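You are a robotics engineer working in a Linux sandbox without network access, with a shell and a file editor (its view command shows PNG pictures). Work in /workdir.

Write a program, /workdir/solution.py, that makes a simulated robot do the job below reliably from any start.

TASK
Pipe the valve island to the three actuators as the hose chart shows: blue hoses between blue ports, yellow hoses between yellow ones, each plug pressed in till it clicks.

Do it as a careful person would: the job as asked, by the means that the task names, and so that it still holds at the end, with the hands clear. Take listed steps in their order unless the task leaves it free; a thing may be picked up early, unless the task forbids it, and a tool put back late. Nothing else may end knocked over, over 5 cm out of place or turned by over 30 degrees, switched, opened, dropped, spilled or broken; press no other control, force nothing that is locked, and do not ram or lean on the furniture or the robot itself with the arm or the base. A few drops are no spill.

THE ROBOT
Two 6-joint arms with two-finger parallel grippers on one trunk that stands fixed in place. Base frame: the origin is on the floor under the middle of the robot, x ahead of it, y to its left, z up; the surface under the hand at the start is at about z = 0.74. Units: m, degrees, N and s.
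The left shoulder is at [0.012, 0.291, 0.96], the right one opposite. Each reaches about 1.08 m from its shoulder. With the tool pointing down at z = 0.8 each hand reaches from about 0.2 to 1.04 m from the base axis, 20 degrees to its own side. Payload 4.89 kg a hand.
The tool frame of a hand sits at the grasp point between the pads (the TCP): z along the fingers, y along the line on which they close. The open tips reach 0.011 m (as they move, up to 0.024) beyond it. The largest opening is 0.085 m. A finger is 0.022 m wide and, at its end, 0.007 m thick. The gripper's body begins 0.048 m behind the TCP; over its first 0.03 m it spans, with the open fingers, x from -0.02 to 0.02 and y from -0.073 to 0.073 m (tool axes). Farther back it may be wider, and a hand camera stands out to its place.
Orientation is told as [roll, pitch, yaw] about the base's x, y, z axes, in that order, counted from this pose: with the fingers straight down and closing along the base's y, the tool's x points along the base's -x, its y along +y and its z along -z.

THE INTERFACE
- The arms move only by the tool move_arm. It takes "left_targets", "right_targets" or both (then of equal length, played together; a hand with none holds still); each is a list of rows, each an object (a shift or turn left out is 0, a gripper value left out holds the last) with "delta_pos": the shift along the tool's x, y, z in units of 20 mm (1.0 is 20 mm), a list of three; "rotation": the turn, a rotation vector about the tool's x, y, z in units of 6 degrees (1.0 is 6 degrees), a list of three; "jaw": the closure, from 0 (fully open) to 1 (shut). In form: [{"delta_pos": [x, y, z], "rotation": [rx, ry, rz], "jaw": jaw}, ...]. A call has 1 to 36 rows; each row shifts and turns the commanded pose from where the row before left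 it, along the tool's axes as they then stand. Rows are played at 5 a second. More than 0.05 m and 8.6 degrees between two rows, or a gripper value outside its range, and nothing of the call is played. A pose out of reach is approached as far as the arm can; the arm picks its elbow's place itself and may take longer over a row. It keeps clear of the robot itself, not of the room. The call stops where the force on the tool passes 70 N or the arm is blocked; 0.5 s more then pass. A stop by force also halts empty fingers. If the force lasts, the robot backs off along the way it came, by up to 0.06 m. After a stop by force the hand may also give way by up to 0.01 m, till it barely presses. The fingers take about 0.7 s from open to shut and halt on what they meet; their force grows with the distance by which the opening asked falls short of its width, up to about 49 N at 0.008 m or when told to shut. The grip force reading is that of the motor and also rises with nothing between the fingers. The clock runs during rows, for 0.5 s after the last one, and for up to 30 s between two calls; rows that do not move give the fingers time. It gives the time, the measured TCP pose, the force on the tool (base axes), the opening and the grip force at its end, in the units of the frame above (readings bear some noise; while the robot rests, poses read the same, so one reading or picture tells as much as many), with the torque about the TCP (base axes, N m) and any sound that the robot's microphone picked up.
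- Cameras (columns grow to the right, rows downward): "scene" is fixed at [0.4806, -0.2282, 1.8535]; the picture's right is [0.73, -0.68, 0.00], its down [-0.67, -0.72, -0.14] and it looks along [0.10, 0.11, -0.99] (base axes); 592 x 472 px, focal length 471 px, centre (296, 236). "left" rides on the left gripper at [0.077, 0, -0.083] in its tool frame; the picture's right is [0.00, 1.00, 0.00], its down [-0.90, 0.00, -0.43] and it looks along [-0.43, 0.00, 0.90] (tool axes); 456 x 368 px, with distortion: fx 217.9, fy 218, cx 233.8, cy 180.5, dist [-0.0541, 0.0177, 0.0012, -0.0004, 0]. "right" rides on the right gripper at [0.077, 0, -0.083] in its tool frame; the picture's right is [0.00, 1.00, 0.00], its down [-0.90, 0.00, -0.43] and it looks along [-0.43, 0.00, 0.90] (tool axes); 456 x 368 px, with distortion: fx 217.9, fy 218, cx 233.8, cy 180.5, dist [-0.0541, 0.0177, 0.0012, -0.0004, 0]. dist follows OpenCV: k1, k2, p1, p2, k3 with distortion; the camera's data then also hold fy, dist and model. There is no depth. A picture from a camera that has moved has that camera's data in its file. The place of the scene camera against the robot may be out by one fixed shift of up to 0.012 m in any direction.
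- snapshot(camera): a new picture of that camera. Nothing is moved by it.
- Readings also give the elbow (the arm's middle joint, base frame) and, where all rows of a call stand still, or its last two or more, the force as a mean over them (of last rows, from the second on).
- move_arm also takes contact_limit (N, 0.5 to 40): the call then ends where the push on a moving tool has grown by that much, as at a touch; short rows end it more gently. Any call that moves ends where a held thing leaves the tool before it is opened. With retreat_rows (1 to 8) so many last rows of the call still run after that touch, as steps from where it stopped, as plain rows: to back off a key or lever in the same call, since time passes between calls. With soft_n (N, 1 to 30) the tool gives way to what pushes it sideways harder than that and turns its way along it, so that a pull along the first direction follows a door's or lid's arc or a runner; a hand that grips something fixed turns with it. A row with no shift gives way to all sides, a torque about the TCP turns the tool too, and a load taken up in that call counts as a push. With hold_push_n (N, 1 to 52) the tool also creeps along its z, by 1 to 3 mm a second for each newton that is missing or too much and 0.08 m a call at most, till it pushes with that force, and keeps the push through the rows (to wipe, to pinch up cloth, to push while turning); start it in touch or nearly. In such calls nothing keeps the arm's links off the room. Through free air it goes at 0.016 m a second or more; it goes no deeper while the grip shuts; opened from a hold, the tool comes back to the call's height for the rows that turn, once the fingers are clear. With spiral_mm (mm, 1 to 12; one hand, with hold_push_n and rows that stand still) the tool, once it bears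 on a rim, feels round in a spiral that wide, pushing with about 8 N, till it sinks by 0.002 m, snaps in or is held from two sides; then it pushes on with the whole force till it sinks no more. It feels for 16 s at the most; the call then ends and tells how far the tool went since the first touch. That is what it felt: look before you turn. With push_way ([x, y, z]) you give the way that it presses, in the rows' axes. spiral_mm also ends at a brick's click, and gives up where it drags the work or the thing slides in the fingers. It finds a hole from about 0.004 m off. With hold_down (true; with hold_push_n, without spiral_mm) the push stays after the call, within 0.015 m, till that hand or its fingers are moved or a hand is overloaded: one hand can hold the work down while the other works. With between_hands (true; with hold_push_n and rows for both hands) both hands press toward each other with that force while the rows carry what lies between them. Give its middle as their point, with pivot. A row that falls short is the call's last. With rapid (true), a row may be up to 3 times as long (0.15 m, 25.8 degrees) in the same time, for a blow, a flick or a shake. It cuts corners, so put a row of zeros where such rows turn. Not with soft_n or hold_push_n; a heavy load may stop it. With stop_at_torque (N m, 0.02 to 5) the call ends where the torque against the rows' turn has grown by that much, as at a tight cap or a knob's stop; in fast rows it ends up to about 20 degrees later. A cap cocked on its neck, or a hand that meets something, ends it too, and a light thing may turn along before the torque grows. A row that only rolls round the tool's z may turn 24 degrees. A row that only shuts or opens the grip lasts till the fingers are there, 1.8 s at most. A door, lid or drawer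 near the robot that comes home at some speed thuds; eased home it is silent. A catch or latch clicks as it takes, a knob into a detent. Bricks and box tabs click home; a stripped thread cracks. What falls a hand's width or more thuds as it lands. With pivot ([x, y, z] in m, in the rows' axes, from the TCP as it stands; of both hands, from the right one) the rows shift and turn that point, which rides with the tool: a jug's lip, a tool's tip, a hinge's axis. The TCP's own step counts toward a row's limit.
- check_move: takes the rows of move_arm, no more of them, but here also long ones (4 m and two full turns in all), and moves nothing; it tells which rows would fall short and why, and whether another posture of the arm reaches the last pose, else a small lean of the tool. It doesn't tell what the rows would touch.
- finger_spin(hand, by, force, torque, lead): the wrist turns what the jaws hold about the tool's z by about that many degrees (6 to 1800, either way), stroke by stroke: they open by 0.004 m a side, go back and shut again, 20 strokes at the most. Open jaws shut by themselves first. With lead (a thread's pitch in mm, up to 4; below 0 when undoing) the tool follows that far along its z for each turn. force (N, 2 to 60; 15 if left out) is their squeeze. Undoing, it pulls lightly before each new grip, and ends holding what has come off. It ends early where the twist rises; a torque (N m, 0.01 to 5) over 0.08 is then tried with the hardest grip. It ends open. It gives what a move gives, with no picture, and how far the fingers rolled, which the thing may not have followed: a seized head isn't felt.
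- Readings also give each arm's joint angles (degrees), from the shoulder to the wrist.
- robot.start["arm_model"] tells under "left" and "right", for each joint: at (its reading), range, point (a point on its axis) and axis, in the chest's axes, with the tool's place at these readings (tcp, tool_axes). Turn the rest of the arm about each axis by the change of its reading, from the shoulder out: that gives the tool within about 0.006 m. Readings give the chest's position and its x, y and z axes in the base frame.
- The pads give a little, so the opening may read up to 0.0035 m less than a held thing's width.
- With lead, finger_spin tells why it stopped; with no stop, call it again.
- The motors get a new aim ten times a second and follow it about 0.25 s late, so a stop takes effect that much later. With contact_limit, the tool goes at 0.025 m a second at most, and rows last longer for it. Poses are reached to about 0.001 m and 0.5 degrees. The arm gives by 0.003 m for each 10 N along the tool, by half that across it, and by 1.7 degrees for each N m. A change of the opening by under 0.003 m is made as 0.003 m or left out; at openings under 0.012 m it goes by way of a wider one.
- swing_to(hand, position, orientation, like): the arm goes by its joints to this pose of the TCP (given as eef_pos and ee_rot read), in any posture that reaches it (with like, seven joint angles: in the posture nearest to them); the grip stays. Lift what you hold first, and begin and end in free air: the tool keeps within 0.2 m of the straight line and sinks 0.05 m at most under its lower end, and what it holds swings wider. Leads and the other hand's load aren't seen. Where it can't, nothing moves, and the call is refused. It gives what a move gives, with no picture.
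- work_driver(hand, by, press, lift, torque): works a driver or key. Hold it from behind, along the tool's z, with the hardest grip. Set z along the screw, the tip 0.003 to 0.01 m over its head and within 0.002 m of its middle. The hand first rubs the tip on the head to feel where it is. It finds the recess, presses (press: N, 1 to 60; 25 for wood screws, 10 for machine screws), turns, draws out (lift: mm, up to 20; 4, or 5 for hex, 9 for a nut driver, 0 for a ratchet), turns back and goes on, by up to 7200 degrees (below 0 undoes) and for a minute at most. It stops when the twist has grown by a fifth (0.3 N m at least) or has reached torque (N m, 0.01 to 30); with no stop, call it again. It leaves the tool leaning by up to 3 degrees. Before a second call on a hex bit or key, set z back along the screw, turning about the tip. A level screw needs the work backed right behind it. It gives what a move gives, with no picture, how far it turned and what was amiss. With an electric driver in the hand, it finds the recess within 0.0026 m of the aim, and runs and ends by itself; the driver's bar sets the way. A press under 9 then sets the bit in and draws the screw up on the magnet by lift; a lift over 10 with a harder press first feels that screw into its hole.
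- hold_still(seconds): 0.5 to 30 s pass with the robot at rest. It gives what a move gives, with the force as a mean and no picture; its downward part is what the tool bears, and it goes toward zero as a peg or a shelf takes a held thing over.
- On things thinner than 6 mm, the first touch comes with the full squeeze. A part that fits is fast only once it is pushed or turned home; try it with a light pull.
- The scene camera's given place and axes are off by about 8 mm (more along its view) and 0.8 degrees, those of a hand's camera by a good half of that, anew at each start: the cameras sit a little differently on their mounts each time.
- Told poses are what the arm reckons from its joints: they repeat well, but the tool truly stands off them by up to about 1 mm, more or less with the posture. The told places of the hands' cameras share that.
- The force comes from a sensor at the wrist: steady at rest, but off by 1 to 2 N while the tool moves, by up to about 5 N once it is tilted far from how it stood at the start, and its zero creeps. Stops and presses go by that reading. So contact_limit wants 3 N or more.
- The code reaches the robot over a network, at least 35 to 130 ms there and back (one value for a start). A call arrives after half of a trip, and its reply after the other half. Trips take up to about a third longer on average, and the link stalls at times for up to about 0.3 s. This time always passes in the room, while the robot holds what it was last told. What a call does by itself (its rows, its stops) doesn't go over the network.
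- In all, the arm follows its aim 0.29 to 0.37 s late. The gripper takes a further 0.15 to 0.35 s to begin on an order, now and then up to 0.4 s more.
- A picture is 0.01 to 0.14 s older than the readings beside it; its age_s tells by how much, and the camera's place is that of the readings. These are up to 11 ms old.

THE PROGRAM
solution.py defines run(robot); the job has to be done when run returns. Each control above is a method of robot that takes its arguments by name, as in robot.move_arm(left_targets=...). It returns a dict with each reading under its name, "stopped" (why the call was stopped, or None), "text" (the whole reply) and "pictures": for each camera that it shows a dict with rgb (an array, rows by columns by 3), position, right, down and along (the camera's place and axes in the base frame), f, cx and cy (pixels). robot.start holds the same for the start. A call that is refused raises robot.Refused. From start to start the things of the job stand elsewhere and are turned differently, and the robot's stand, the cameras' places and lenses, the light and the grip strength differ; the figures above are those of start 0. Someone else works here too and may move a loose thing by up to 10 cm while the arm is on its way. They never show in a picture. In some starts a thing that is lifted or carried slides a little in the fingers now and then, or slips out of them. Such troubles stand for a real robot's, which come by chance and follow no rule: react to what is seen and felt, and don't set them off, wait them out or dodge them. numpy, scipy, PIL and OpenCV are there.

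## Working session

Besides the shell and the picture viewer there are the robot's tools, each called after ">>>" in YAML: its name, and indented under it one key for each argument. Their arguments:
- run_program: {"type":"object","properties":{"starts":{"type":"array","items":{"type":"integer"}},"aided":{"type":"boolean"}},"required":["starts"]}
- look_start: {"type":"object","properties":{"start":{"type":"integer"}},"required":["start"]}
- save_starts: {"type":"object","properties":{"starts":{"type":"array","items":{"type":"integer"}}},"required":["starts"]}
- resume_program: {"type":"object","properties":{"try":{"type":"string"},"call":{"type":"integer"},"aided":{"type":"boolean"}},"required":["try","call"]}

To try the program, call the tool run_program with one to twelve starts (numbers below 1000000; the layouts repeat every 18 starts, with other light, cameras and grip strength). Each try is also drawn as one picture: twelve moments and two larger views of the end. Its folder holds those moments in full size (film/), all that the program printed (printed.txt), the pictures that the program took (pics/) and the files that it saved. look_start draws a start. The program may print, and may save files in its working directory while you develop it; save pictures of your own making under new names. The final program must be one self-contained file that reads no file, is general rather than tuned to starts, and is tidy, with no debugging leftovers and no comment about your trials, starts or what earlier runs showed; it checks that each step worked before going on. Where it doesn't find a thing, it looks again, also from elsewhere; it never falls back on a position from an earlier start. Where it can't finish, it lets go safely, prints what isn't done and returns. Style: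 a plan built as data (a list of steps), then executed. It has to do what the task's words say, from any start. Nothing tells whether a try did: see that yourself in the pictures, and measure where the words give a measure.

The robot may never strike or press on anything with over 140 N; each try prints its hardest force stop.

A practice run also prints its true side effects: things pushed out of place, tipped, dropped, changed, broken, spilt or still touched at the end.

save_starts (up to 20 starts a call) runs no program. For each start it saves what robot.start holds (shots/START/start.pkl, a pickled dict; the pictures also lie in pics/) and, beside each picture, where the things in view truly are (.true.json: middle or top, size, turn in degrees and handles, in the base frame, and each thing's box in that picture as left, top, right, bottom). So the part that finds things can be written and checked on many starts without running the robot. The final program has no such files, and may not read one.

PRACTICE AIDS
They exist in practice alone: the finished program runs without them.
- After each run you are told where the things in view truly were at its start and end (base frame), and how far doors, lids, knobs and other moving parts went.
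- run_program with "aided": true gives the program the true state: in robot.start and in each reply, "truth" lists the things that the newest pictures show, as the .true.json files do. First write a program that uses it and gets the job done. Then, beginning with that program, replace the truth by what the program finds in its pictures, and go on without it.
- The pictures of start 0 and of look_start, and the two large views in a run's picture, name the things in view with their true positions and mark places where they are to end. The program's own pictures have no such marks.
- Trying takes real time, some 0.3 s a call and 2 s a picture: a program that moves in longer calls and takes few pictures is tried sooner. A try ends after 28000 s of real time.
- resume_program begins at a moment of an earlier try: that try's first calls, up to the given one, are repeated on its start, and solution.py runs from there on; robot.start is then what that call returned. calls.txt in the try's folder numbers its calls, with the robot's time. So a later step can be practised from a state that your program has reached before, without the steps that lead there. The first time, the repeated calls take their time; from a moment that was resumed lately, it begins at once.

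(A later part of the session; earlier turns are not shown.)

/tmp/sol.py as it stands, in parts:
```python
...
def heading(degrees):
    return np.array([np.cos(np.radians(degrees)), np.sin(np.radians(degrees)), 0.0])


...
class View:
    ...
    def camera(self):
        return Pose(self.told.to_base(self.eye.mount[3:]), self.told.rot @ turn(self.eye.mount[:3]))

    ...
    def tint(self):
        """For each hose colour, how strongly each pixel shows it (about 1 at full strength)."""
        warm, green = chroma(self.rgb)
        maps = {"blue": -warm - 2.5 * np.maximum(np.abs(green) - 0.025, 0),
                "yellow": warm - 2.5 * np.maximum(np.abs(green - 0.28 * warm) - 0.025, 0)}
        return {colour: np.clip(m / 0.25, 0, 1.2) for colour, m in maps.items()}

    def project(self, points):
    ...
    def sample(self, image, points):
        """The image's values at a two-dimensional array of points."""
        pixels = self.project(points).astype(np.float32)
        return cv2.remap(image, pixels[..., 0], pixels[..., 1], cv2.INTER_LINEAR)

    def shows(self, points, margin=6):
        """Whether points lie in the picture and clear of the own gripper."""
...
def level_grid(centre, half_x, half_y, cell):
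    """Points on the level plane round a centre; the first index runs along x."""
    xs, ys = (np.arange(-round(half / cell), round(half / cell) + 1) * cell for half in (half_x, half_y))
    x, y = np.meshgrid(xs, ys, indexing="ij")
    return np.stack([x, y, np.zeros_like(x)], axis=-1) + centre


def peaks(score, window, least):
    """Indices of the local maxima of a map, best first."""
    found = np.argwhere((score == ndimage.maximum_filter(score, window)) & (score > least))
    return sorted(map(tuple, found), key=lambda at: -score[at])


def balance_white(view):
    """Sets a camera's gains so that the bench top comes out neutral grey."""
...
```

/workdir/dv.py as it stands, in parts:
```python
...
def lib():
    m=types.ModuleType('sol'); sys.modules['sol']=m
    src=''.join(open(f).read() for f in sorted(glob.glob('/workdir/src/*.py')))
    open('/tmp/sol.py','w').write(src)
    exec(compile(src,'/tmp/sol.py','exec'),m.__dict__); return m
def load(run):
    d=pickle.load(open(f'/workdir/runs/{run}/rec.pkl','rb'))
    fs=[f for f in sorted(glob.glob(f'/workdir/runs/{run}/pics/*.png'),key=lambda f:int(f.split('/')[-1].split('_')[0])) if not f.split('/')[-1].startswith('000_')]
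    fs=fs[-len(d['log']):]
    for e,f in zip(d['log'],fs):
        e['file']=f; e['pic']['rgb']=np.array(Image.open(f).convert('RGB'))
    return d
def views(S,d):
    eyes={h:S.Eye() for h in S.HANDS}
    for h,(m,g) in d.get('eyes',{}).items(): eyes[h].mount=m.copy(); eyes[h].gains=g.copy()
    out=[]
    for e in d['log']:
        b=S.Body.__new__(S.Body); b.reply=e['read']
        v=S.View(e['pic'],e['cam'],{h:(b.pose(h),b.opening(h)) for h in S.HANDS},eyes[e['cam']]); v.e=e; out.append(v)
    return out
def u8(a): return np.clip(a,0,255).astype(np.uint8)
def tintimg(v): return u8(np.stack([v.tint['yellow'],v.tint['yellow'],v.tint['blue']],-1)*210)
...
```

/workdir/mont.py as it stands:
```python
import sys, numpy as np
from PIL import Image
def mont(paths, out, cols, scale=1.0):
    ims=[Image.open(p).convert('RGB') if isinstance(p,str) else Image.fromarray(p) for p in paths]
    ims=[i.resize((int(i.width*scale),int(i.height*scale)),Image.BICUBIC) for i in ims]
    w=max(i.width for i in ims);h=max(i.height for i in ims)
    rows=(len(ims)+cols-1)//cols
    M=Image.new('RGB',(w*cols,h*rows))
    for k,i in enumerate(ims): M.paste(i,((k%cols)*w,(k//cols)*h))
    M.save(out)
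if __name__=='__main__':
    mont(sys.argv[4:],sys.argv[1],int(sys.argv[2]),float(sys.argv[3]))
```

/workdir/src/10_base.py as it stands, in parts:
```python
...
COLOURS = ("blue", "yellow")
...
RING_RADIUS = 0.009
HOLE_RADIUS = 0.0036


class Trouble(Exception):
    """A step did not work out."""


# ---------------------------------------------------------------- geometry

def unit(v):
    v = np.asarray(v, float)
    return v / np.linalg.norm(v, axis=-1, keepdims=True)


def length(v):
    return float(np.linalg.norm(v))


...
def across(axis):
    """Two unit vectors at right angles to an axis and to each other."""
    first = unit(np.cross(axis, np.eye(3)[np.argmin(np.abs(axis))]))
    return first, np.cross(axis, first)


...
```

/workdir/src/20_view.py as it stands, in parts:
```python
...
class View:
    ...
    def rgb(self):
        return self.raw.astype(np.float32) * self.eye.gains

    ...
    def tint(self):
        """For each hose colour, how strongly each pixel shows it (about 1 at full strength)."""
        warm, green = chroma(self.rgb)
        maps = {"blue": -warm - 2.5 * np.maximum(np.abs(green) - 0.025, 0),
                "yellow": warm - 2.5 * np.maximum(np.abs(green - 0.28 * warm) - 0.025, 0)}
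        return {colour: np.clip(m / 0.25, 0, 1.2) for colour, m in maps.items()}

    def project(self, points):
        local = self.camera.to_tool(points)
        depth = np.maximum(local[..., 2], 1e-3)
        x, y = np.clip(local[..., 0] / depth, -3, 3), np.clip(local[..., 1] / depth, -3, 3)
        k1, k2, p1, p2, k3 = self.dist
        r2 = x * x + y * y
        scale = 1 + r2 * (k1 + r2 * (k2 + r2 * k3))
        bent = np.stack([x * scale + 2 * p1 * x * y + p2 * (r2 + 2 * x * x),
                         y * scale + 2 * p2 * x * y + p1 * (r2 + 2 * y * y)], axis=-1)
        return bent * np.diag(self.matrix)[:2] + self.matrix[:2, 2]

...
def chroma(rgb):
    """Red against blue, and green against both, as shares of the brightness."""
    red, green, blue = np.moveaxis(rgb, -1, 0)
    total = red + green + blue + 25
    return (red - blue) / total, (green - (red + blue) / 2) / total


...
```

```bash
cd /workdir && cat > src/24_plugs.py <<'EOF'


# ------------------------------------------------------------------- plugs

@dataclass
class Plug:
    tip: np.ndarray
    back: np.ndarray

    def at(self, behind_tip):
        return self.tip + behind_tip * self.back

    @property
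    def sleeve(self):
        return self.at(SLEEVE_MIDDLE)

    def to_base(self, pose):
        return Plug(pose.to_base(self.tip), pose.rot @ self.back)

    def to_tool(self, pose):
        return Plug(pose.to_tool(self.tip), self.back @ pose.rot)


def scan_for_plugs(view, colour, grid, angles):
    """Plugs that lie in the plane of a grid, best first, each with its score.

    An angle of zero has the hose leave along the grid's first index."""
    first, second = grid[1, 0] - grid[0, 0], grid[0, 1] - grid[0, 0]
    flat = np.minimum(view.sample(view.tint[colour], grid), 1.0)
    reach = level_grid(np.zeros(3), 0.032, 0.032, length(first)) * 1000
    scores = []
    for angle in np.radians(angles):
        along = reach[..., 0] * np.cos(angle) + reach[..., 1] * np.sin(angle)
        aside = np.abs(reach[..., 1] * np.cos(angle) - reach[..., 0] * np.sin(angle))
        kernel = np.zeros(along.shape, np.float32)
        for weight, low, high, inner, outer in ((0.8, -10, 10, 4, 6.8), (0.2, -10, 10, 0, 4), (0.3, 18, 29, 0, 2.5),
                                                (-0.5, -10, 10, 10, 13), (-0.5, 16, 26, 6, 9),
                                                (-0.7, -28, -20, 0, 5)):
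            part = (along >= low) & (along <= high) & (aside >= inner) & (aside <= outer)
            kernel += weight * part / part.sum()
        scores.append(cv2.filter2D(flat, -1, kernel))
    best, which = np.max(scores, axis=0), np.radians(angles)[np.argmax(scores, axis=0)]
    found = []
    for at in peaks(best * view.shows(grid), int(0.014 / length(first)) | 1, 0.6):
        back = unit(np.cos(which[at]) * first + np.sin(which[at]) * second)
        found.append((Plug(grid[at] - SLEEVE_MIDDLE * back, back), float(best[at])))
    return found


def box_distance(origin, rays, low, high):
    """How far along each ray a box begins; infinite where the ray misses it."""
    with np.errstate(divide="ignore"):
        ends = np.stack([(low - origin) / rays, (high - origin) / rays])
    enter, leave = ends.min(axis=0).max(axis=-1), ends.max(axis=0).min(axis=-1)
    return np.where((enter < leave) & (leave > 0), enter, np.inf)


def finger_distance(view, rays):
    """How far along each ray of a view the nearest finger of either hand lies."""
    nearest = np.full(rays.shape[:-1], np.inf)
    for pose, opening in view.hands.values():
        origin, local = pose.to_tool(view.camera.pos), rays @ pose.rot
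        tips = 0.0255 - 0.0125 * (opening / 0.085) ** 3
        for sign in (-1, 1):
            for half, thick, behind, front in ((0.012, 0.009, 0.04, 0.0), (0.015, 0.03, 0.08, 0.036)):
                sides = np.sort(sign * (opening / 2 - 0.0012 + np.array([0, thick])))
                low, high = [-half, sides[0], tips - behind], [half, sides[1], tips - front]
                nearest = np.minimum(nearest, box_distance(origin, local, np.array(low), np.array(high)))
    return nearest


def cover(origin, rays, plug, parts):
    """How much of each ray's pixel these cylinders of a plug cover, from 0 to 1."""
    aside = unit(np.cross(rays, plug.back))
    along = np.cross(aside, rays)
    lengthwise, endwise = along @ plug.back, np.abs(rays @ plug.back)
    offset = origin - plug.tip
    off_axis, from_tip = np.abs(aside @ offset), along @ offset
    outside = np.inf
    for start, end, radius in parts:
        bulge = endwise * np.sqrt(np.maximum(radius ** 2 - off_axis ** 2, 1e-9))
        beyond = np.abs(from_tip - lengthwise * (start + end) / 2) - lengthwise * (end - start) / 2 - bulge
        outside = np.minimum(outside, np.maximum(off_axis - radius, beyond))
    return 0.5 - 0.5 * np.tanh(outside / (0.005 * length(offset)))


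def fit_plug(views, colour, guess, holder=None, prior=None):
    """Fits a plug's place and direction to pictures; gives the plug and how well it matches (up to 1).

    With a holder the plug rides in that hand and is given in its tool frame."""
    def placed(plug, view):
        return plug.to_base(view.hands[holder][0]) if holder else plug

    def patch(view, plug):
        ends = view.project([plug.at(0.0), plug.at(0.052)])
        margin = 3.5 / length(plug.sleeve - view.camera.pos)
        low, high = np.clip([ends.min(axis=0) - margin, ends.max(axis=0) + margin], 0, view.size - 1).astype(int)
        pixels = np.mgrid[low[0]:high[0] + 1, low[1]:high[1] + 1].reshape(2, -1).T
        rays = view.rays(pixels)
        keep = cover(view.camera.pos, rays, plug, [(0.006, 0.024, 0.011), (0.018, 0.044, 0.0115)]) > 0.5
        keep &= finger_distance(view, rays) > length(plug.sleeve - view.camera.pos) + 0.012
        column, row = pixels[keep].T
        return rays[keep], [np.minimum(view.tint[c][row, column] / 0.85, 1) for c in COLOURS]

    def drawn(view, rays, plug):
        own = cover(view.camera.pos, rays, plug, [SLEEVE, HOSE_END])
        brass = cover(view.camera.pos, rays, plug, [HEX, CRIMP])
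        brass = brass * (1 - cover(view.camera.pos, rays, plug, [SLEEVE]))
        if colour == "blue":
            return own * (1 - brass), 0.7 * brass
        return 0 * own, np.maximum(own, 0.9 * brass)

    def varied(x):
        back = unit(start.back + 40 * x[3:] @ np.array(across(start.back)))
        return Plug(start.sleeve + x[:3] - SLEEVE_MIDDLE * back, back)

    def misses(x, weigh_prior=True):
        plug = varied(x)
        parts = [model - seen for view, (rays, tints) in zip(views, patches)
                 for model, seen in zip(drawn(view, rays, placed(plug, view)), tints)]
        if weigh_prior:
            parts += [60 * (plug.sleeve - guess.sleeve), plug.back - guess.back] + ([prior(plug)] if prior else [])
        return np.concatenate(parts)

    start = guess
    for _ in range(2):
        patches = [patch(view, placed(start, view)) for view in views]
        if min(len(rays) for rays, _ in patches) < 20:
            return guess, 0.0
        fit = least_squares(misses, np.zeros(5), x_scale=0.001, diff_step=None, max_nfev=25)
        start = varied(fit.x)
    matches = []
    for view, (rays, tints) in zip(views, patches):
        model = np.concatenate(drawn(view, rays, placed(start, view)))
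        matches.append(1 - np.sum((model - np.concatenate(tints)) ** 2) / max(np.sum(model ** 2), 1))
    return start, float(min(matches))
EOF
python3 - <<'EOF'
s=open('/workdir/src/10_base.py').read()
s=s.replace("HOLE_RADIUS = 0.0036\n","""HOLE_RADIUS = 0.0036

# A plug's parts: from and to (counted from its tip), and radius.
HEX = (0.012, 0.017, 0.0062)
SLEEVE = (0.017, 0.039, 0.0075)
CRIMP = (0.039, 0.044, 0.0045)
HOSE_END = (0.044, 0.06, 0.0033)
SLEEVE_MIDDLE = 0.028
""")
open('/workdir/src/10_base.py','w').write(s)
EOF
cat > t1.py <<'EOF'
from dv import *
import json,time
S=lib()
def truth(s): return [t for t in json.load(open(f'shots/{s}/pics/000_scene.true.json'))['things'] if 'plug' in t['name']]
for s in range(9):
    V=views(S,load(f'010_start{s}')); T=truth(s)
    S.balance_white(V[0]); S.balance_white(V[3])
    for v,c in ((V[2],'yellow'),(V[3],'blue')):
        t=time.time()
        grid=S.level_grid([0.68,v.camera.pos[1],0.7475],0.25,0.36,0.0015)
        F=S.scan_for_plugs(v,c,grid,np.arange(0,360,10)); t=time.time()-t
        o=[]
        for p,sc in F:
            q,m=S.fit_plug([v],c,p,prior=lambda p: np.array([3000*(p.sleeve[2]-.747),30*p.back[2]]))
            d=min(np.linalg.norm(np.array(x['centre'])-q.at(.022)) for x in T)
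            o.append(f'{sc:.2f}/{m:.2f}/{d*1000:.0f}')
        print(s,c,round(t,2),' '.join(o))
EOF
python3 t1.py
```

```text
0 yellow 0.37 0.97/0.93/3 0.94/0.84/86 0.93/0.92/3 0.83/0.91/3 0.83/0.73/108 0.79/0.73/56 0.78/0.90/4 0.76/0.85/51 0.72/0.84/134 0.71/0.80/131 0.69/0.88/85 0.67/0.76/103 0.64/0.80/61 0.64/0.69/28 0.64/0.82/87 0.63/0.81/70 0.63/0.73/24 0.63/0.78/90 0.63/0.76/113 0.62/0.76/121 0.62/0.78/51 0.62/0.81/73 0.62/0.71/27 0.62/0.74/19 0.61/0.79/55 0.61/0.78/43 0.60/0.83/82
0 blue 0.34 1.05/0.93/5 1.03/0.93/7 1.00/0.93/6 0.70/0.63/148 0.70/0.66/72 0.70/0.71/49 0.70/0.76/29 0.70/0.66/107 0.69/0.66/187 0.68/0.72/20 0.68/0.63/115 0.68/0.72/12 0.68/0.72/163 0.67/0.69/140 0.67/0.67/109 0.67/0.70/187 0.67/0.66/117 0.67/0.62/184 0.67/0.66/138 0.67/0.66/103 0.67/0.71/71 0.67/0.60/115 0.66/0.63/85 0.66/0.74/160 0.66/0.56/90 0.66/0.67/79 0.66/0.73/30 0.66/0.76/164 0.66/0.71/98 0.66/0.61/74 0.65/0.63/68 0.65/0.64/116 0.65/0.63/115 0.65/0.75/14 0.65/0.66/87 0.64/0.75/138 0.64/0.75/163 0.64/0.63/44 0.64/0.48/37 0.64/0.71/36 0.64/0.68/150 0.64/0.44/34 0.64/0.59/87 0.63/0.68/122 0.63/0.64/106 0.63/0.71/171 0.63/0.70/153 0.63/0.72/134 0.63/0.67/36 0.63/0.72/137 0.63/0.67/180 0.63/0.76/163 0.62/0.49/35 0.62/0.67/140 0.62/0.61/44 0.62/0.51/36 0.62/0.76/179 0.61/0.64/51 0.61/0.52/35 0.61/0.74/169 0.61/0.73/112 0.61/0.74/176 0.61/0.74/127 0.61/0.74/173 0.60/0.72/162
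1 yellow 0.31 0.88/0.93/6 0.87/0.78/38 0.83/0.90/5 0.79/0.93/10 0.75/0.76/56 0.73/0.87/86 0.71/0.75/120 0.70/0.90/11 0.69/0.81/130 0.65/0.71/22 0.64/0.71/25 0.64/0.57/50 0.63/0.77/122 0.62/0.78/145 0.62/0.82/177 0.61/0.83/90 0.61/0.80/153 0.61/0.80/173 0.60/0.79/172 0.60/0.79/130
1 blue 0.29 1.13/0.72/4 1.12/0.91/6 0.90/0.91/2 0.88/0.76/7 0.79/0.90/5 0.68/0.65/165 0.68/0.66/87 0.67/0.70/99 0.66/0.59/116 0.65/0.55/185 0.65/0.30/37 0.65/0.63/124 0.63/0.72/41 0.62/0.63/152 0.61/0.73/99 0.61/0.73/6 0.60/0.65/179 0.60/0.71/56 0.60/0.71/89 0.60/0.36/35 0.60/0.56/106
2 yellow 0.31 1.03/0.94/7 1.00/0.94/3 0.99/0.89/65 0.96/0.88/79 0.95/0.92/7 0.94/0.91/1 0.88/0.69/104 0.87/0.71/140 0.78/0.75/196 0.73/0.81/149 0.70/0.77/129 0.70/0.77/162 0.67/0.78/131 0.67/0.79/180 0.67/0.77/171 0.67/0.70/30 0.67/0.81/159 0.66/0.76/180 0.66/0.79/187 0.66/0.80/192 0.65/0.81/178 0.65/0.78/97 0.64/0.64/85 0.64/0.80/112 0.64/0.79/151 0.64/0.74/123 0.64/0.74/146 0.64/0.81/55 0.64/0.79/122 0.63/0.81/108 0.63/0.80/151 0.63/0.81/83 0.62/0.84/74 0.62/0.78/42 0.62/0.81/123 0.62/0.78/27
2 blue 0.31 1.21/0.89/6 1.17/0.74/5 1.17/0.88/8 1.14/0.74/6 1.13/0.92/6 0.81/0.73/86 0.77/0.41/18 0.73/0.56/153 0.71/0.65/92 0.71/0.62/127 0.71/0.65/69 0.70/0.63/40 0.70/0.51/33 0.70/0.60/46 0.70/0.61/70 0.69/0.73/154 0.69/0.74/105 0.69/0.71/48 0.69/0.40/36 0.69/0.55/33 0.69/0.45/34 0.69/0.59/125 0.69/0.63/83 0.69/0.72/59 0.69/0.56/116 0.69/0.68/83 0.69/0.34/34 0.69/0.55/75 0.68/0.41/36 0.68/0.55/59 0.68/0.28/50 0.68/0.68/39 0.68/0.62/36 0.68/0.58/156 0.68/0.55/152 0.68/0.68/34 0.68/0.61/109 0.68/0.52/151 0.68/0.71/102 0.68/0.71/107 0.68/0.70/40 0.67/0.74/34 0.67/0.72/38 0.67/0.56/76 0.67/0.31/44 0.67/0.19/35 0.67/0.70/88 0.67/0.46/60 0.67/0.71/60 0.67/0.58/41 0.67/0.64/130 0.67/0.54/95 0.67/0.48/33 0.67/0.71/149 0.67/0.63/84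 0.67/0.68/155 0.67/0.32/47 0.66/0.61/142 0.66/0.72/117 0.66/0.73/132 0.66/0.60/88 0.66/0.74/116 0.66/0.53/147 0.66/0.69/90 0.66/0.49/31 0.65/0.61/123 0.65/0.66/113 0.65/0.71/86 0.65/0.75/152 0.65/0.53/59 0.65/0.66/32 0.63/0.63/67 0.63/0.56/86 0.63/0.60/50 0.62/0.73/122 0.62/0.70/112 0.62/0.55/137 0.61/0.08/21 0.61/0.75/137
3 yellow 0.31 1.01/0.84/161 0.99/0.74/41 0.95/0.89/8 0.94/0.84/7 0.89/0.82/8 0.88/0.71/21 0.86/0.87/8 0.84/0.62/64 0.73/0.82/152 0.68/0.77/132 0.67/0.77/123 0.67/0.78/131 0.67/0.78/135 0.67/0.78/129 0.67/0.79/151 0.66/0.69/30 0.65/0.82/209 0.65/0.80/136 0.65/0.81/117 0.64/0.81/115 0.64/0.79/72 0.64/0.78/152 0.63/0.77/109 0.63/0.80/122 0.63/0.74/92 0.63/0.67/24 0.62/0.80/170 0.62/0.79/167 0.62/0.80/150 0.61/0.81/83 0.61/0.63/29 0.61/0.73/194 0.61/0.81/101 0.60/0.78/108
3 blue 0.31 1.15/0.90/1 1.14/0.92/1 1.10/0.90/1 1.03/0.79/8 0.74/0.53/66 0.73/0.65/120 0.73/0.62/153 0.72/0.63/125 0.71/0.65/90 0.71/0.70/114 0.71/0.62/143 0.71/0.69/181 0.70/0.69/147 0.70/0.63/120 0.70/0.62/69 0.70/0.74/166 0.70/0.70/146 0.70/0.73/155 0.70/0.59/130 0.69/0.73/150 0.69/0.67/96 0.69/0.62/80 0.69/0.69/38 0.69/0.68/58 0.69/0.50/56 0.69/0.70/62 0.68/0.67/156 0.68/0.71/131 0.68/0.72/139 0.68/0.66/89 0.68/0.68/114 0.68/0.43/30 0.68/0.67/86 0.68/0.71/117 0.68/0.63/120 0.68/0.69/162 0.68/0.34/30 0.67/0.66/130 0.67/0.55/62 0.67/0.72/135 0.67/0.71/112 0.67/0.63/93 0.67/0.68/52 0.67/0.69/41 0.67/0.72/119 0.66/0.69/78 0.66/0.62/35 0.66/0.69/82 0.66/0.52/29 0.66/0.71/31 0.66/0.67/110 0.66/0.67/59 0.66/0.50/30 0.66/0.65/34 0.66/0.62/102 0.65/0.65/91 0.65/0.74/167 0.65/0.54/29 0.65/0.63/57 0.65/0.74/104 0.65/0.62/49 0.65/0.71/66 0.65/0.69/160 0.64/0.71/67 0.64/0.59/153 0.63/0.61/91 0.63/0.71/74 0.63/0.62/83 0.63/0.15/60 0.63/0.73/127 0.62/0.72/88 0.62/0.58/29 0.62/0.30/56 0.61/0.73/145
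4 yellow 0.36 1.08/0.83/5 0.95/0.89/5 0.93/0.80/65 0.91/0.91/9 0.88/0.72/65 0.78/0.57/85 0.69/0.79/120 0.66/0.81/102 0.65/0.81/97 0.64/0.69/26 0.64/0.47/115 0.63/0.83/128 0.62/0.82/72 0.62/0.83/93 0.62/0.79/140 0.61/0.83/139 0.60/0.83/147 0.60/0.79/82 0.60/0.82/56
4 blue 0.35 1.19/0.74/14 1.18/0.90/9 1.15/0.75/20 1.15/0.84/7 1.11/0.90/6 1.04/0.65/17 0.81/0.67/62 0.74/0.72/87 0.73/0.60/138 0.73/0.66/117 0.71/0.63/161 0.71/0.56/165 0.71/0.44/30 0.71/0.36/22 0.70/0.70/78 0.69/0.55/70 0.69/0.59/81 0.69/0.31/89 0.69/0.60/144 0.69/0.66/110 0.69/0.73/145 0.69/0.64/74 0.68/0.71/25 0.68/0.63/84 0.68/0.51/97 0.68/0.57/72 0.68/0.56/95 0.68/0.48/144 0.68/0.45/30 0.68/0.74/55 0.68/0.57/171 0.67/0.70/46 0.67/0.50/125 0.67/0.25/141 0.67/0.62/166 0.67/0.60/33 0.67/0.41/34 0.67/0.44/22 0.67/0.56/108 0.67/0.58/40 0.67/0.52/91 0.67/0.56/83 0.67/0.28/132 0.67/0.58/83 0.66/0.51/146 0.66/0.55/84 0.66/0.73/97 0.66/0.29/123 0.66/0.74/78 0.66/0.59/133 0.66/0.71/124 0.66/0.48/96 0.66/0.32/68 0.66/0.34/104 0.65/0.69/132 0.65/0.73/22 0.65/0.70/170 0.65/0.43/20 0.65/0.73/36 0.65/0.65/32 0.65/0.51/110 0.65/0.57/101 0.65/0.33/122 0.65/0.65/81 0.65/0.38/24 0.64/0.73/32 0.64/0.75/23 0.64/0.70/75 0.64/0.61/110 0.64/0.71/135 0.64/0.51/42 0.64/0.69/136 0.64/0.73/81 0.63/0.70/141 0.63/0.68/139 0.63/0.70/98 0.63/0.47/23 0.63/0.52/56 0.63/0.61/121 0.63/0.70/79 0.63/0.73/43 0.63/0.69/93 0.62/0.68/115 0.61/0.31/111 0.60/0.48/118
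5 yellow 0.36 1.17/0.91/6 1.15/0.89/69 1.14/0.88/5 1.09/0.93/1 1.01/0.91/4 1.01/0.90/100 0.90/0.72/65 0.88/0.71/70 0.87/0.70/135 0.77/0.65/168 0.77/0.80/128 0.74/0.58/134 0.71/0.79/43 0.69/0.81/78 0.69/0.75/81 0.67/0.74/146 0.66/0.80/100 0.66/0.81/56 0.65/0.75/130 0.65/0.79/38 0.65/0.79/36 0.65/0.76/132 0.65/0.78/76 0.64/0.80/40 0.63/0.76/132 0.63/0.83/81 0.63/0.84/69 0.63/0.80/81 0.62/0.79/98 0.62/0.81/122 0.62/0.82/66 0.61/0.76/136 0.61/0.77/119 0.61/0.75/78 0.61/0.79/76 0.60/0.82/31
5 blue 0.31 1.11/0.92/3 1.09/0.91/4 1.05/0.89/4 0.76/0.73/53 0.72/0.73/52 0.72/0.71/122 0.71/0.66/116 0.70/0.74/148 0.70/0.68/124 0.70/0.66/114 0.69/0.71/114 0.69/0.67/67 0.69/0.44/33 0.69/0.69/103 0.69/0.65/113 0.68/0.72/162 0.68/0.72/159 0.68/0.66/72 0.68/0.55/32 0.67/0.71/92 0.67/0.60/131 0.66/0.70/107 0.66/0.48/33 0.66/0.57/32 0.66/0.73/39 0.66/0.70/64 0.65/0.68/40 0.65/0.65/102 0.65/0.67/65 0.65/0.72/107 0.65/0.52/37 0.64/0.55/34 0.64/0.74/138 0.64/0.74/175 0.64/0.73/155 0.64/0.64/118 0.64/0.56/34 0.64/0.73/112 0.64/0.74/130 0.64/0.72/82 0.64/0.65/68 0.64/0.75/153 0.64/0.69/99 0.64/0.49/23 0.63/0.62/55 0.63/0.72/87 0.63/0.64/50 0.62/0.75/125 0.61/0.74/99 0.61/0.61/45 0.60/0.51/23 0.60/0.77/120
6 yellow 0.35 1.04/0.83/168 1.02/0.93/8 1.01/0.90/2 1.01/0.89/8 0.97/0.88/2 0.91/0.80/54 0.85/0.74/103 0.73/0.84/129 0.69/0.80/171 0.68/0.81/178 0.67/0.78/164 0.67/0.80/117 0.67/0.76/134 0.67/0.81/180 0.66/0.81/176 0.66/0.78/131 0.66/0.78/136 0.66/0.80/178 0.66/0.79/84 0.66/0.80/127 0.66/0.78/129 0.65/0.78/130 0.65/0.80/176 0.65/0.82/222 0.65/0.80/90 0.65/0.82/188 0.64/0.80/143 0.64/0.77/164 0.64/0.57/59 0.64/0.85/107 0.63/0.79/50 0.62/0.82/186 0.61/0.80/70 0.61/0.82/33 0.61/0.78/50 0.61/0.83/49 0.60/0.79/38 0.60/0.81/141
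6 blue 0.35 1.14/0.91/2 1.12/0.75/3 1.11/0.90/1 1.09/0.76/2 1.09/0.89/2 1.06/0.72/4 0.81/0.78/95 0.74/0.65/68 0.70/0.63/123 0.68/0.47/30 0.67/0.66/120 0.67/0.56/188 0.66/0.66/123 0.66/0.63/147 0.66/0.74/53 0.66/0.59/125 0.65/0.74/82 0.65/0.65/159 0.65/0.73/82 0.65/0.73/46 0.65/0.74/91 0.65/0.57/162 0.65/0.43/31 0.65/0.74/93 0.64/0.73/36 0.64/0.72/88 0.64/0.62/123 0.63/0.74/45 0.63/0.57/187 0.63/0.71/108 0.63/0.76/30 0.63/0.67/163 0.63/0.73/168 0.63/0.46/31 0.63/0.47/31 0.62/0.72/138 0.62/0.67/139 0.62/0.73/145 0.62/0.69/162 0.62/0.62/80 0.62/0.44/69 0.62/0.59/137 0.62/0.48/78 0.61/0.64/32 0.61/0.46/95 0.61/0.43/134 0.61/0.61/86 0.60/0.54/32 0.60/0.62/80 0.60/0.56/78 0.60/0.54/88 0.60/0.34/87 0.60/0.36/90
7 yellow 0.35 1.09/0.86/7 1.04/0.87/5 0.99/0.78/47 0.92/0.83/7 0.89/0.49/29 0.88/0.71/122 0.86/0.71/4 0.85/0.72/121 0.80/0.85/126 0.79/0.36/134 0.79/0.48/166 0.72/0.37/120 0.71/0.30/25 0.70/0.31/7 0.68/0.83/130 0.68/0.81/120 0.66/0.35/136 0.66/0.80/134 0.65/0.81/92 0.63/0.84/26 0.63/0.71/147 0.62/0.81/88 0.61/0.84/153 0.61/0.84/101 0.61/0.76/130 0.60/0.53/42 0.60/0.82/150
7 blue 0.35 1.16/0.92/7 1.09/0.85/5 0.90/0.63/3 0.89/0.53/13 0.86/0.38/2 0.85/0.51/107 0.78/0.35/79 0.78/0.37/11 0.78/0.44/17 0.76/0.36/49 0.73/0.72/20 0.70/0.59/109 0.70/0.44/30 0.70/0.67/91 0.69/0.65/75 0.69/0.67/134 0.69/0.66/89 0.68/0.59/83 0.68/0.72/153 0.68/0.68/76 0.68/0.69/72 0.68/0.58/144 0.68/0.61/103 0.67/0.73/117 0.67/0.62/101 0.67/0.68/117 0.67/0.69/87 0.67/0.71/46 0.67/0.66/109 0.66/0.71/129 0.66/0.46/131 0.66/0.51/28 0.66/0.77/19 0.66/0.49/28 0.66/0.39/27 0.66/0.65/55 0.66/0.55/46 0.65/0.75/147 0.65/0.43/33 0.65/0.61/29 0.65/0.69/92 0.64/0.72/25 0.64/0.71/145 0.64/0.60/67 0.63/0.71/126 0.62/0.57/94 0.61/0.69/49
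8 yellow 0.35 1.15/0.95/7 1.02/0.86/65 0.99/0.93/5 0.98/0.89/6 0.95/0.90/91 0.77/0.85/133 0.74/0.91/15 0.69/0.77/134 0.68/0.85/119 0.67/0.77/155 0.67/0.79/111 0.67/0.79/133 0.66/0.81/42 0.65/0.79/93 0.65/0.77/58 0.65/0.77/168 0.65/0.79/133 0.65/0.79/132 0.64/0.77/48 0.64/0.80/108 0.64/0.82/119 0.63/0.80/144 0.63/0.80/79 0.63/0.80/164 0.63/0.79/162 0.63/0.78/107 0.62/0.80/107 0.62/0.80/62 0.62/0.80/76 0.61/0.80/80 0.61/0.78/92 0.61/0.80/52 0.61/0.77/135 0.61/0.81/64 0.61/0.78/117 0.61/0.77/141 0.60/0.81/162 0.60/0.81/177 0.60/0.82/45 0.60/0.80/158
8 blue 0.35 1.19/0.90/2 1.18/0.78/5 1.11/0.87/2 1.11/0.82/2 1.10/0.78/5 0.94/0.62/5 0.89/0.26/107 0.83/0.34/59 0.81/0.57/114 0.79/0.68/118 0.77/0.44/87 0.73/0.30/8 0.68/0.62/50 0.68/0.56/98 0.68/0.54/108 0.68/0.46/30 0.68/0.38/29 0.67/0.59/81 0.67/0.41/37 0.67/0.56/81 0.67/0.70/36 0.67/0.67/39 0.67/0.57/65 0.67/0.51/158 0.66/0.56/121 0.66/0.66/67 0.66/0.36/115 0.66/0.53/102 0.66/0.71/33 0.66/0.57/89 0.66/0.49/32 0.65/0.47/30 0.65/0.50/125 0.65/0.70/61 0.64/0.66/95 0.64/0.74/39 0.64/0.56/138 0.64/0.53/135 0.64/0.58/100 0.64/0.63/80 0.64/0.52/27 0.64/0.52/114 0.64/0.73/36 0.64/0.44/37 0.63/0.35/123 0.63/0.54/73 0.63/0.47/32 0.63/0.77/41 0.62/0.32/142 0.62/0.58/28 0.62/0.68/70 0.62/0.73/62 0.62/0.61/108 0.62/0.68/103 0.61/0.55/132 0.61/0.64/98 0.61/0.56/50 0.61/0.34/146 0.61/0.53/120
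```

```bash
cd /workdir && python3 - <<'EOF'
s=open('src/24_plugs.py').read()
a=s.index('def scan_for_plugs'); b=s.index('def box_distance')
s=s[:a]+'''def scan_for_plugs(view, colour, grid, angles):
    """Plugs that lie in the plane of a grid, best first.

    An angle of zero has the hose leave along the grid's first index."""
    first, second = grid[1, 0] - grid[0, 0], grid[0, 1] - grid[0, 0]
    cell = 1000 * length(first)
    flat = np.minimum(view.sample(view.tint[colour], grid), 1.0)
    cells = np.argwhere((ndimage.gaussian_filter(flat, 3.5 / cell) > 0.6) & view.shows(grid))
    cos, sin = np.cos(np.radians(angles))[:, None], np.sin(np.radians(angles))[:, None]

    def strip(start, end, aside):
        along = np.linspace(start, end, 6)
        steps = np.stack([along * cos - aside * sin, along * sin + aside * cos]) / cell
        return ndimage.map_coordinates(flat, cells.T[:, :, None, None] + steps[:, None], order=1).mean(axis=-1)

    def both(start, end, aside):
        return np.minimum(strip(start, end, aside), strip(start, end, -aside))

    hose = np.max([strip(18, 29, aside) for aside in (-2, 0, 2)], axis=0)
    scores = (both(-9, 9, 5.3) - 0.6 * both(-9, 9, 11) - 0.6 * both(15, 25, 7.5)
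              - 0.8 * strip(-28, -20, 0) - 0.8 * np.maximum(0.6 - hose, 0))
    best, which = np.zeros(flat.shape), np.zeros(flat.shape, int)
    best[tuple(cells.T)], which[tuple(cells.T)] = scores.max(axis=1), scores.argmax(axis=1)
    found = []
    for at in peaks(best, int(18 / cell) | 1, 0.4):
        back = unit(cos[which[at]] * first + sin[which[at]] * second)
        found.append((Plug(grid[at] - SLEEVE_MIDDLE * back, back), float(best[at])))
    return found


'''+s[b:]
open('src/24_plugs.py','w').write(s)
s=open('src/20_view.py').read()
s=s.replace('''        maps = {"blue": -warm - 2.5 * np.maximum(np.abs(green) - 0.025, 0),
                "yellow": warm - 2.5 * np.maximum(np.abs(green - 0.28 * warm) - 0.025, 0)}
        return {colour: np.clip(m / 0.25, 0, 1.2) for colour, m in maps.items()}''','''        maps = {"blue": (-warm - 2.5 * np.maximum(np.abs(green) - 0.03, 0)) / 0.29,
                "yellow": (warm - 2.5 * np.maximum(np.abs(green - 0.28 * warm) - 0.025, 0)) / 0.25}
        return {colour: np.clip(m, 0, 1.2) for colour, m in maps.items()}''')
open('src/20_view.py','w').write(s)
s=open('t1.py').read()
s=s.replace("' '.join(o))","' '.join(o[:12]))").replace("o.append(f'{sc:.2f}/{m:.2f}/{d*1000:.0f}')","o.append(f'{sc*100:.0f}/{m*100:.0f}'+('' if d<.012 else f'!{d*1000:.0f}'))")
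open('t1.py','w').write(s)
EOF
python3 t1.py
```

```text
0 yellow 0.2 76/84!86 70/93 65/92 55/91 48/90 43/85!50
0 blue 0.07 65/94 62/93 55/93
1 yellow 0.25 73/79!38 67/93 61/90 59/93 58/58!50 58/87!86 55/71!22 54/90
1 blue 0.05 81/74 72/91 58/73 52/89 50/74
2 yellow 0.33 80/94 74/89!65 73/88!79 73/92 72/94 66/90 46/71!109 46/71!140
2 blue 0.14 87/89 86/75 84/75 82/90 81/71 73/93
3 yellow 0.29 88/75!41 82/84!161 73/84 71/71!30 64/90 64/62!28 59/87 57/69!27 57/82 50/87!152 47/70!17 46/59!16
3 blue 0.11 74/81 69/91 68/92 67/91
4 yellow 0.34 82/83 73/89 70/19!128 70/81!64 66/90 63/56!110 58/26!83 57/45!71 56/72!65 54/57!88 51/65!125 51/71!26
4 blue 0.16 89/76!14 87/92 86/76!20 80/92 74/67!17 74/86
5 yellow 0.34 92/91 88/90!69 88/88 85/93 80/91 75/90!100 60/49!184 59/51!132 56/72!64 55/65!25 50/81!153 45/85!177
5 blue 0.14 78/94 74/90 74/92
6 yellow 0.33 81/83!169 80/80!54 79/93 78/89 73/90 73/88 69/58!60 45/75!107 44/73!105 43/83!129 41/83!133 41/83!169
6 blue 0.08 76/76 75/73 70/90 69/92 69/91 68/77
7 yellow 0.4 84/86 80/78!47 80/49!29 79/87 77/83 68/75 66/33!132 64/15!136 64/32 63/53!42 60/52!102 59/17!45
7 blue 0.22 81/87 80/94 79/55!13 75/15 70/39!17 70/67 65/9!113 65/21!23 58/36!56 51/50!32
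8 yellow 0.23 85/95 81/86!65 71/89!92 70/93 66/87 60/61!82 54/84!139 51/85!133
8 blue 0.16 82/90 81/79 81/83 80/88 75/79 75/67 70/35 67/38!123 61/51!87 55/25!32 50/47!54
```

```bash
cd /workdir && cat >> dv.py <<'EOF'
def drawplug(im,v,p,col=(255,0,0),scale=1,off=(0,0)):
    q=((v.project([p.at(0),p.at(.017),p.at(.039)])-off+.5)*scale-.5)*16
    q=q.astype(int)
    cv2.line(im,tuple(q[0]),tuple(q[2]),col,1,cv2.LINE_AA,4); cv2.circle(im,tuple(q[0]),32,col,1,cv2.LINE_AA,4)
EOF
cat > t2.py <<'EOF'
from dv import *
S=lib(); ims=[]
for s,k,c in [(3,2,'yellow'),(7,2,'yellow'),(7,3,'blue'),(8,3,'blue')]:
    V=views(S,load(f'010_start{s}'))
    S.balance_white(V[0]); S.balance_white(V[3]); v=V[k]
    grid=S.level_grid([0.68,v.camera.pos[1],0.7475],0.25,0.36,0.0015)
    im=cv2.resize(tintimg(v)[:250],None,fx=1.5,fy=1.5,interpolation=cv2.INTER_CUBIC)
    for p,sc in S.scan_for_plugs(v,c,grid,np.arange(0,360,10)):
        drawplug(im,v,p,(255,0,0),1.5); cv2.putText(im,f'{sc*100:.0f}',tuple((v.project(p.tip)*1.5).astype(int)),0,0.4,(255,255,255))
    ims.append(im)
mont(ims,'v/a.png',2,1.0)
EOF
python3 t2.py
```

```text
(no output)
```

View /workdir/v/a.png

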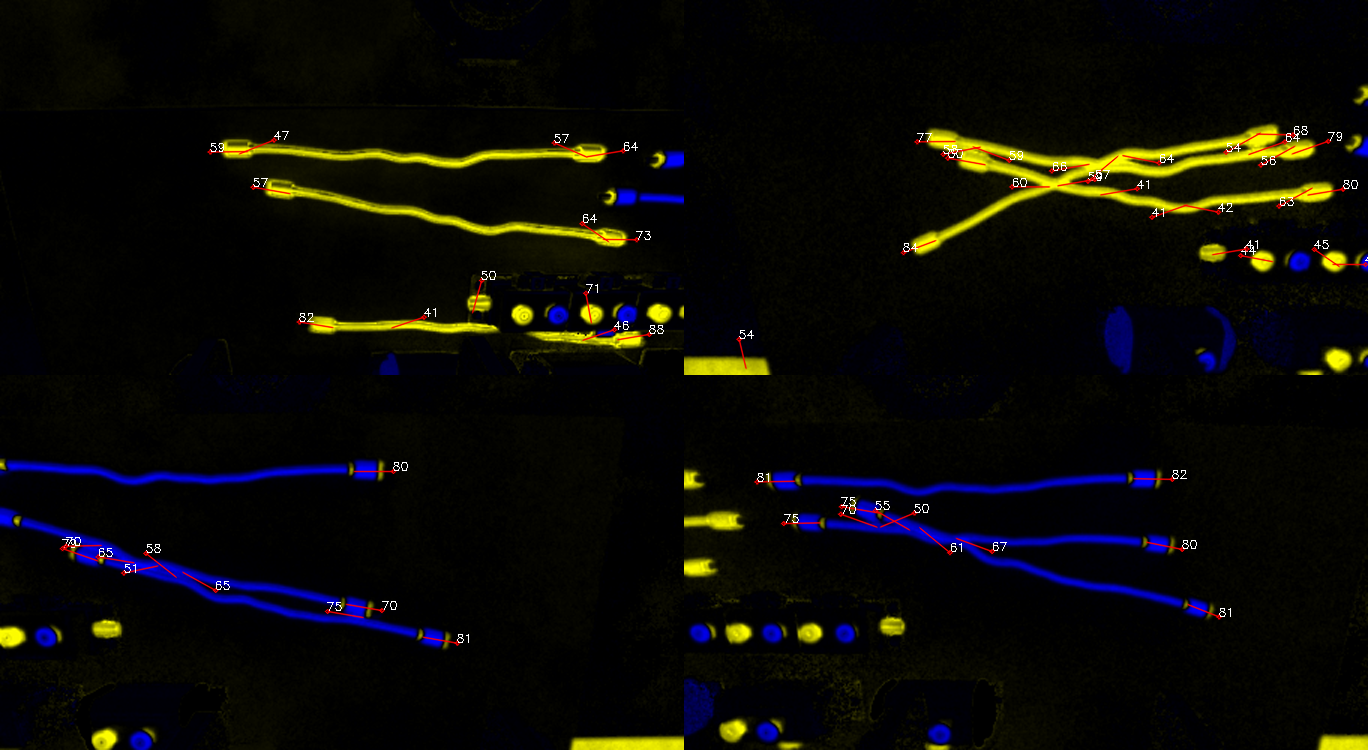

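```bash
cd /workdir && python3 - <<'EOF'
s=open('src/20_view.py').read()
a=s.index('        """For each hose colour'); b=s.index('    def project')
s=s[:a]+'''        """For each hose colour, how fully each pixel shows it, from 0 to 1."""
        warm, green = chroma(self.rgb)
        brightness = self.rgb.sum(axis=-1) + 25
        hues = {"blue": -warm - 2.5 * np.maximum(np.abs(green) - 0.03, 0),
                "yellow": warm - 2.5 * np.maximum(np.abs(green - 0.28 * warm) - 0.025, 0)}
        maps = {}
        for colour, hue in hues.items():
            strength = np.maximum(hue, 0) * brightness
            nearby = cv2.blur(cv2.dilate(cv2.blur(strength, (2, 2)), np.ones((9, 9))), (5, 5))
            maps[colour] = np.minimum(strength / np.maximum(0.85 * nearby, 0.17 * brightness + 6), 1)
        return maps

'''+s[b:]
open('src/20_view.py','w').write(s)
s=open('src/24_plugs.py').read()
s=s.replace("np.minimum(view.sample(view.tint[colour], grid), 1.0)","view.sample(view.tint[colour], grid)").replace("np.minimum(view.tint[c][row, column] / 0.85, 1)","view.tint[c][row, column]")
open('src/24_plugs.py','w').write(s)
EOF
python3 t2.py; python3 t1.py
```

```text
0 yellow 0.25 62/96 61/97!85 59/96 54/72!56 51/92 50/91 50/91 48/89!50 45/75!18
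0 blue 0.17 76/93 71/94 70/93
1 yellow 0.32 75/97 72/94 71/89!86 70/95!37 66/94 64/92 44/70!118
1 blue 0.15 81/70 78/90 76/92 73/76 68/72 61/92
2 yellow 0.29 71/97!79 66/97 64/97 62/96 62/97!66 59/97 43/71!139 40/73!108
2 blue 0.2 80/88 78/89 74/68 74/72 72/94 71/73
3 yellow 0.25 76/97!161 68/71!28 65/88!42 61/97 56/95 55/93 51/92 47/74!29 45/79!25
3 blue 0.17 81/90 75/90 74/91 71/82
4 yellow 0.29 74/97 69/95!64 68/97 62/97 59/50!82 59/43!82 58/54!126 56/72!64 49/63!90 43/49!65
4 blue 0.23 85/74!20 83/92 77/93 75/80!15 74/86 73/71!18 43/71!84
5 yellow 0.28 76/98 75/97 73/98 73/98!69 70/97!99 68/98 60/55!185 54/52!132 51/73!65 44/79!155
5 blue 0.2 78/92 68/95 66/91 44/71!55 41/73!123
6 yellow 0.33 80/96 74/96 73/98 72/97!54 72/98!168 68/98 58/75 53/73!57 46/75!107 42/86!129
6 blue 0.23 77/75 76/75 75/92 73/92 69/91 65/73 40/62!169
7 yellow 0.29 73/94!29 72/98 71/98 70/51!133 66/98 65/98 63/30!286 62/97!46 61/42!150 56/57!101 54/40!39 50/45!135
7 blue 0.24 84/95 75/89 74/72!13 73/92 68/16!110 67/33!18 64/38!25 60/9 56/33!83 51/56!34
8 yellow 0.25 80/99 79/96!91 78/97 78/95 64/98!65 42/85!133
8 blue 0.23 78/89 77/37!122 76/77 72/79 71/82 71/77 71/87 69/51!84 67/41!34 41/27!14
```

View /workdir/v/a.png

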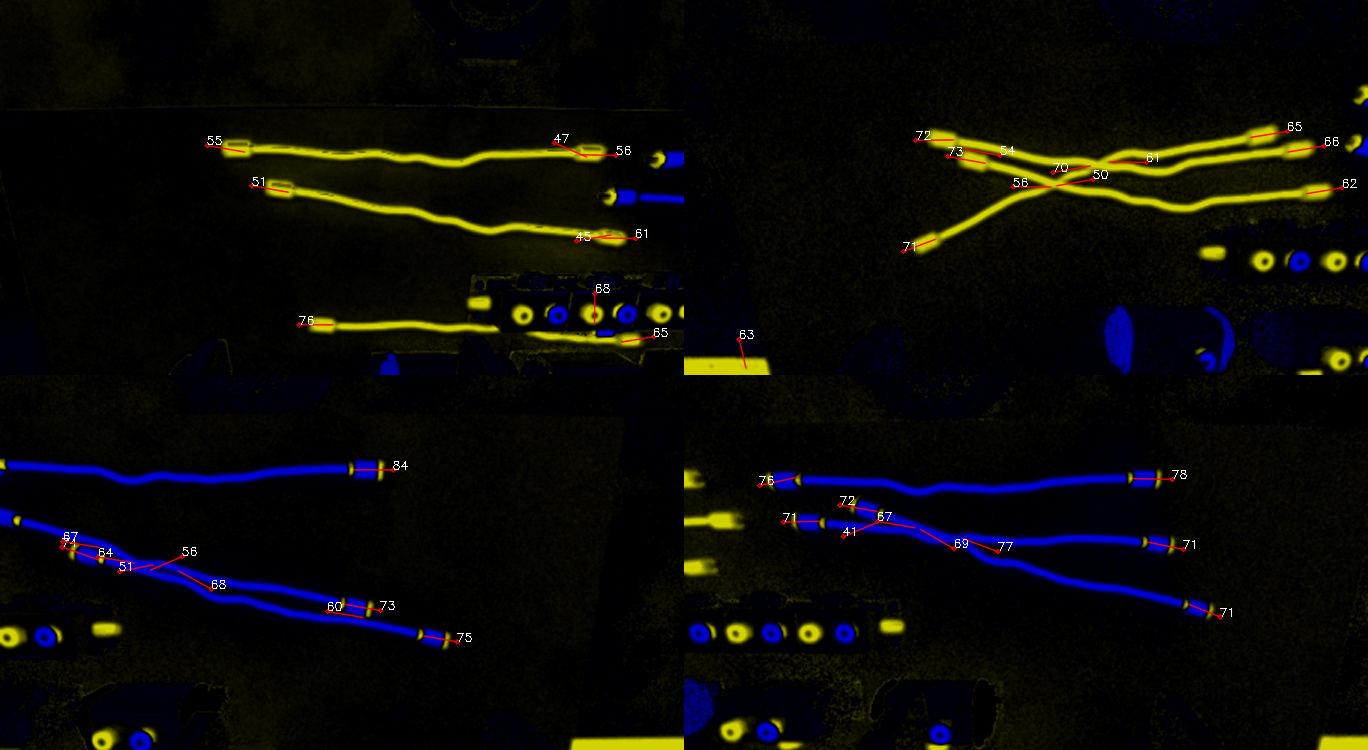

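```bash
cd /workdir && cat > t2.py <<'EOF'
from dv import *
import json
S=lib(); ims=[]
d=load('011_start0'); V=views(S,d)
S.balance_white(V[2]); S.balance_white(V[9])
T=[t for t in json.load(open(f'shots/0/pics/000_scene.true.json'))['things'] if 'plug' in t['name']]
for k,c,cen,yaw in [(4,'blue',[0.639,-0.124,0.747],176),(5,'yellow',[0.555,-0.235,0.747],1),(8,'blue',[0.562,-0.099,0.747],-179),(9,'blue',[0.639,-0.124,0.747],176)]:
    v=V[k]; back=-S.heading(yaw+90)
    p=S.Plug(np.array(cen)-0.022*back,back)
    al=np.arange(-6,56,0.1)*1e-3; ac=np.arange(-14,14,0.1)*1e-3
    G=p.tip+al[None,:,None]*back+ac[:,None,None]*np.cross(back,S.UP)
    uv=v.project(G).astype(np.float32)
    im=u8(cv2.remap(v.rgb,uv[...,0],uv[...,1],cv2.INTER_CUBIC))
    for a in (0,12,17,39,44): cv2.line(im,((a+6)*10,0),((a+6)*10,40),(255,0,0))
    for a in (-7.5,-3,3,7.5): cv2.line(im,(0,int((a+14)*10)),(30,int((a+14)*10)),(255,0,0))
    ims.append(im); print(S.unit(p.sleeve-v.camera.pos))
mont(ims,'v/a.png',2,1.0)
EOF
python3 t2.py
```

```text
[-0.2983  0.1121 -0.9479]
[-0.4104 -0.5038 -0.7601]
[-0.5487  0.1104 -0.8287]
[-0.1965 -0.1307 -0.9718]
```

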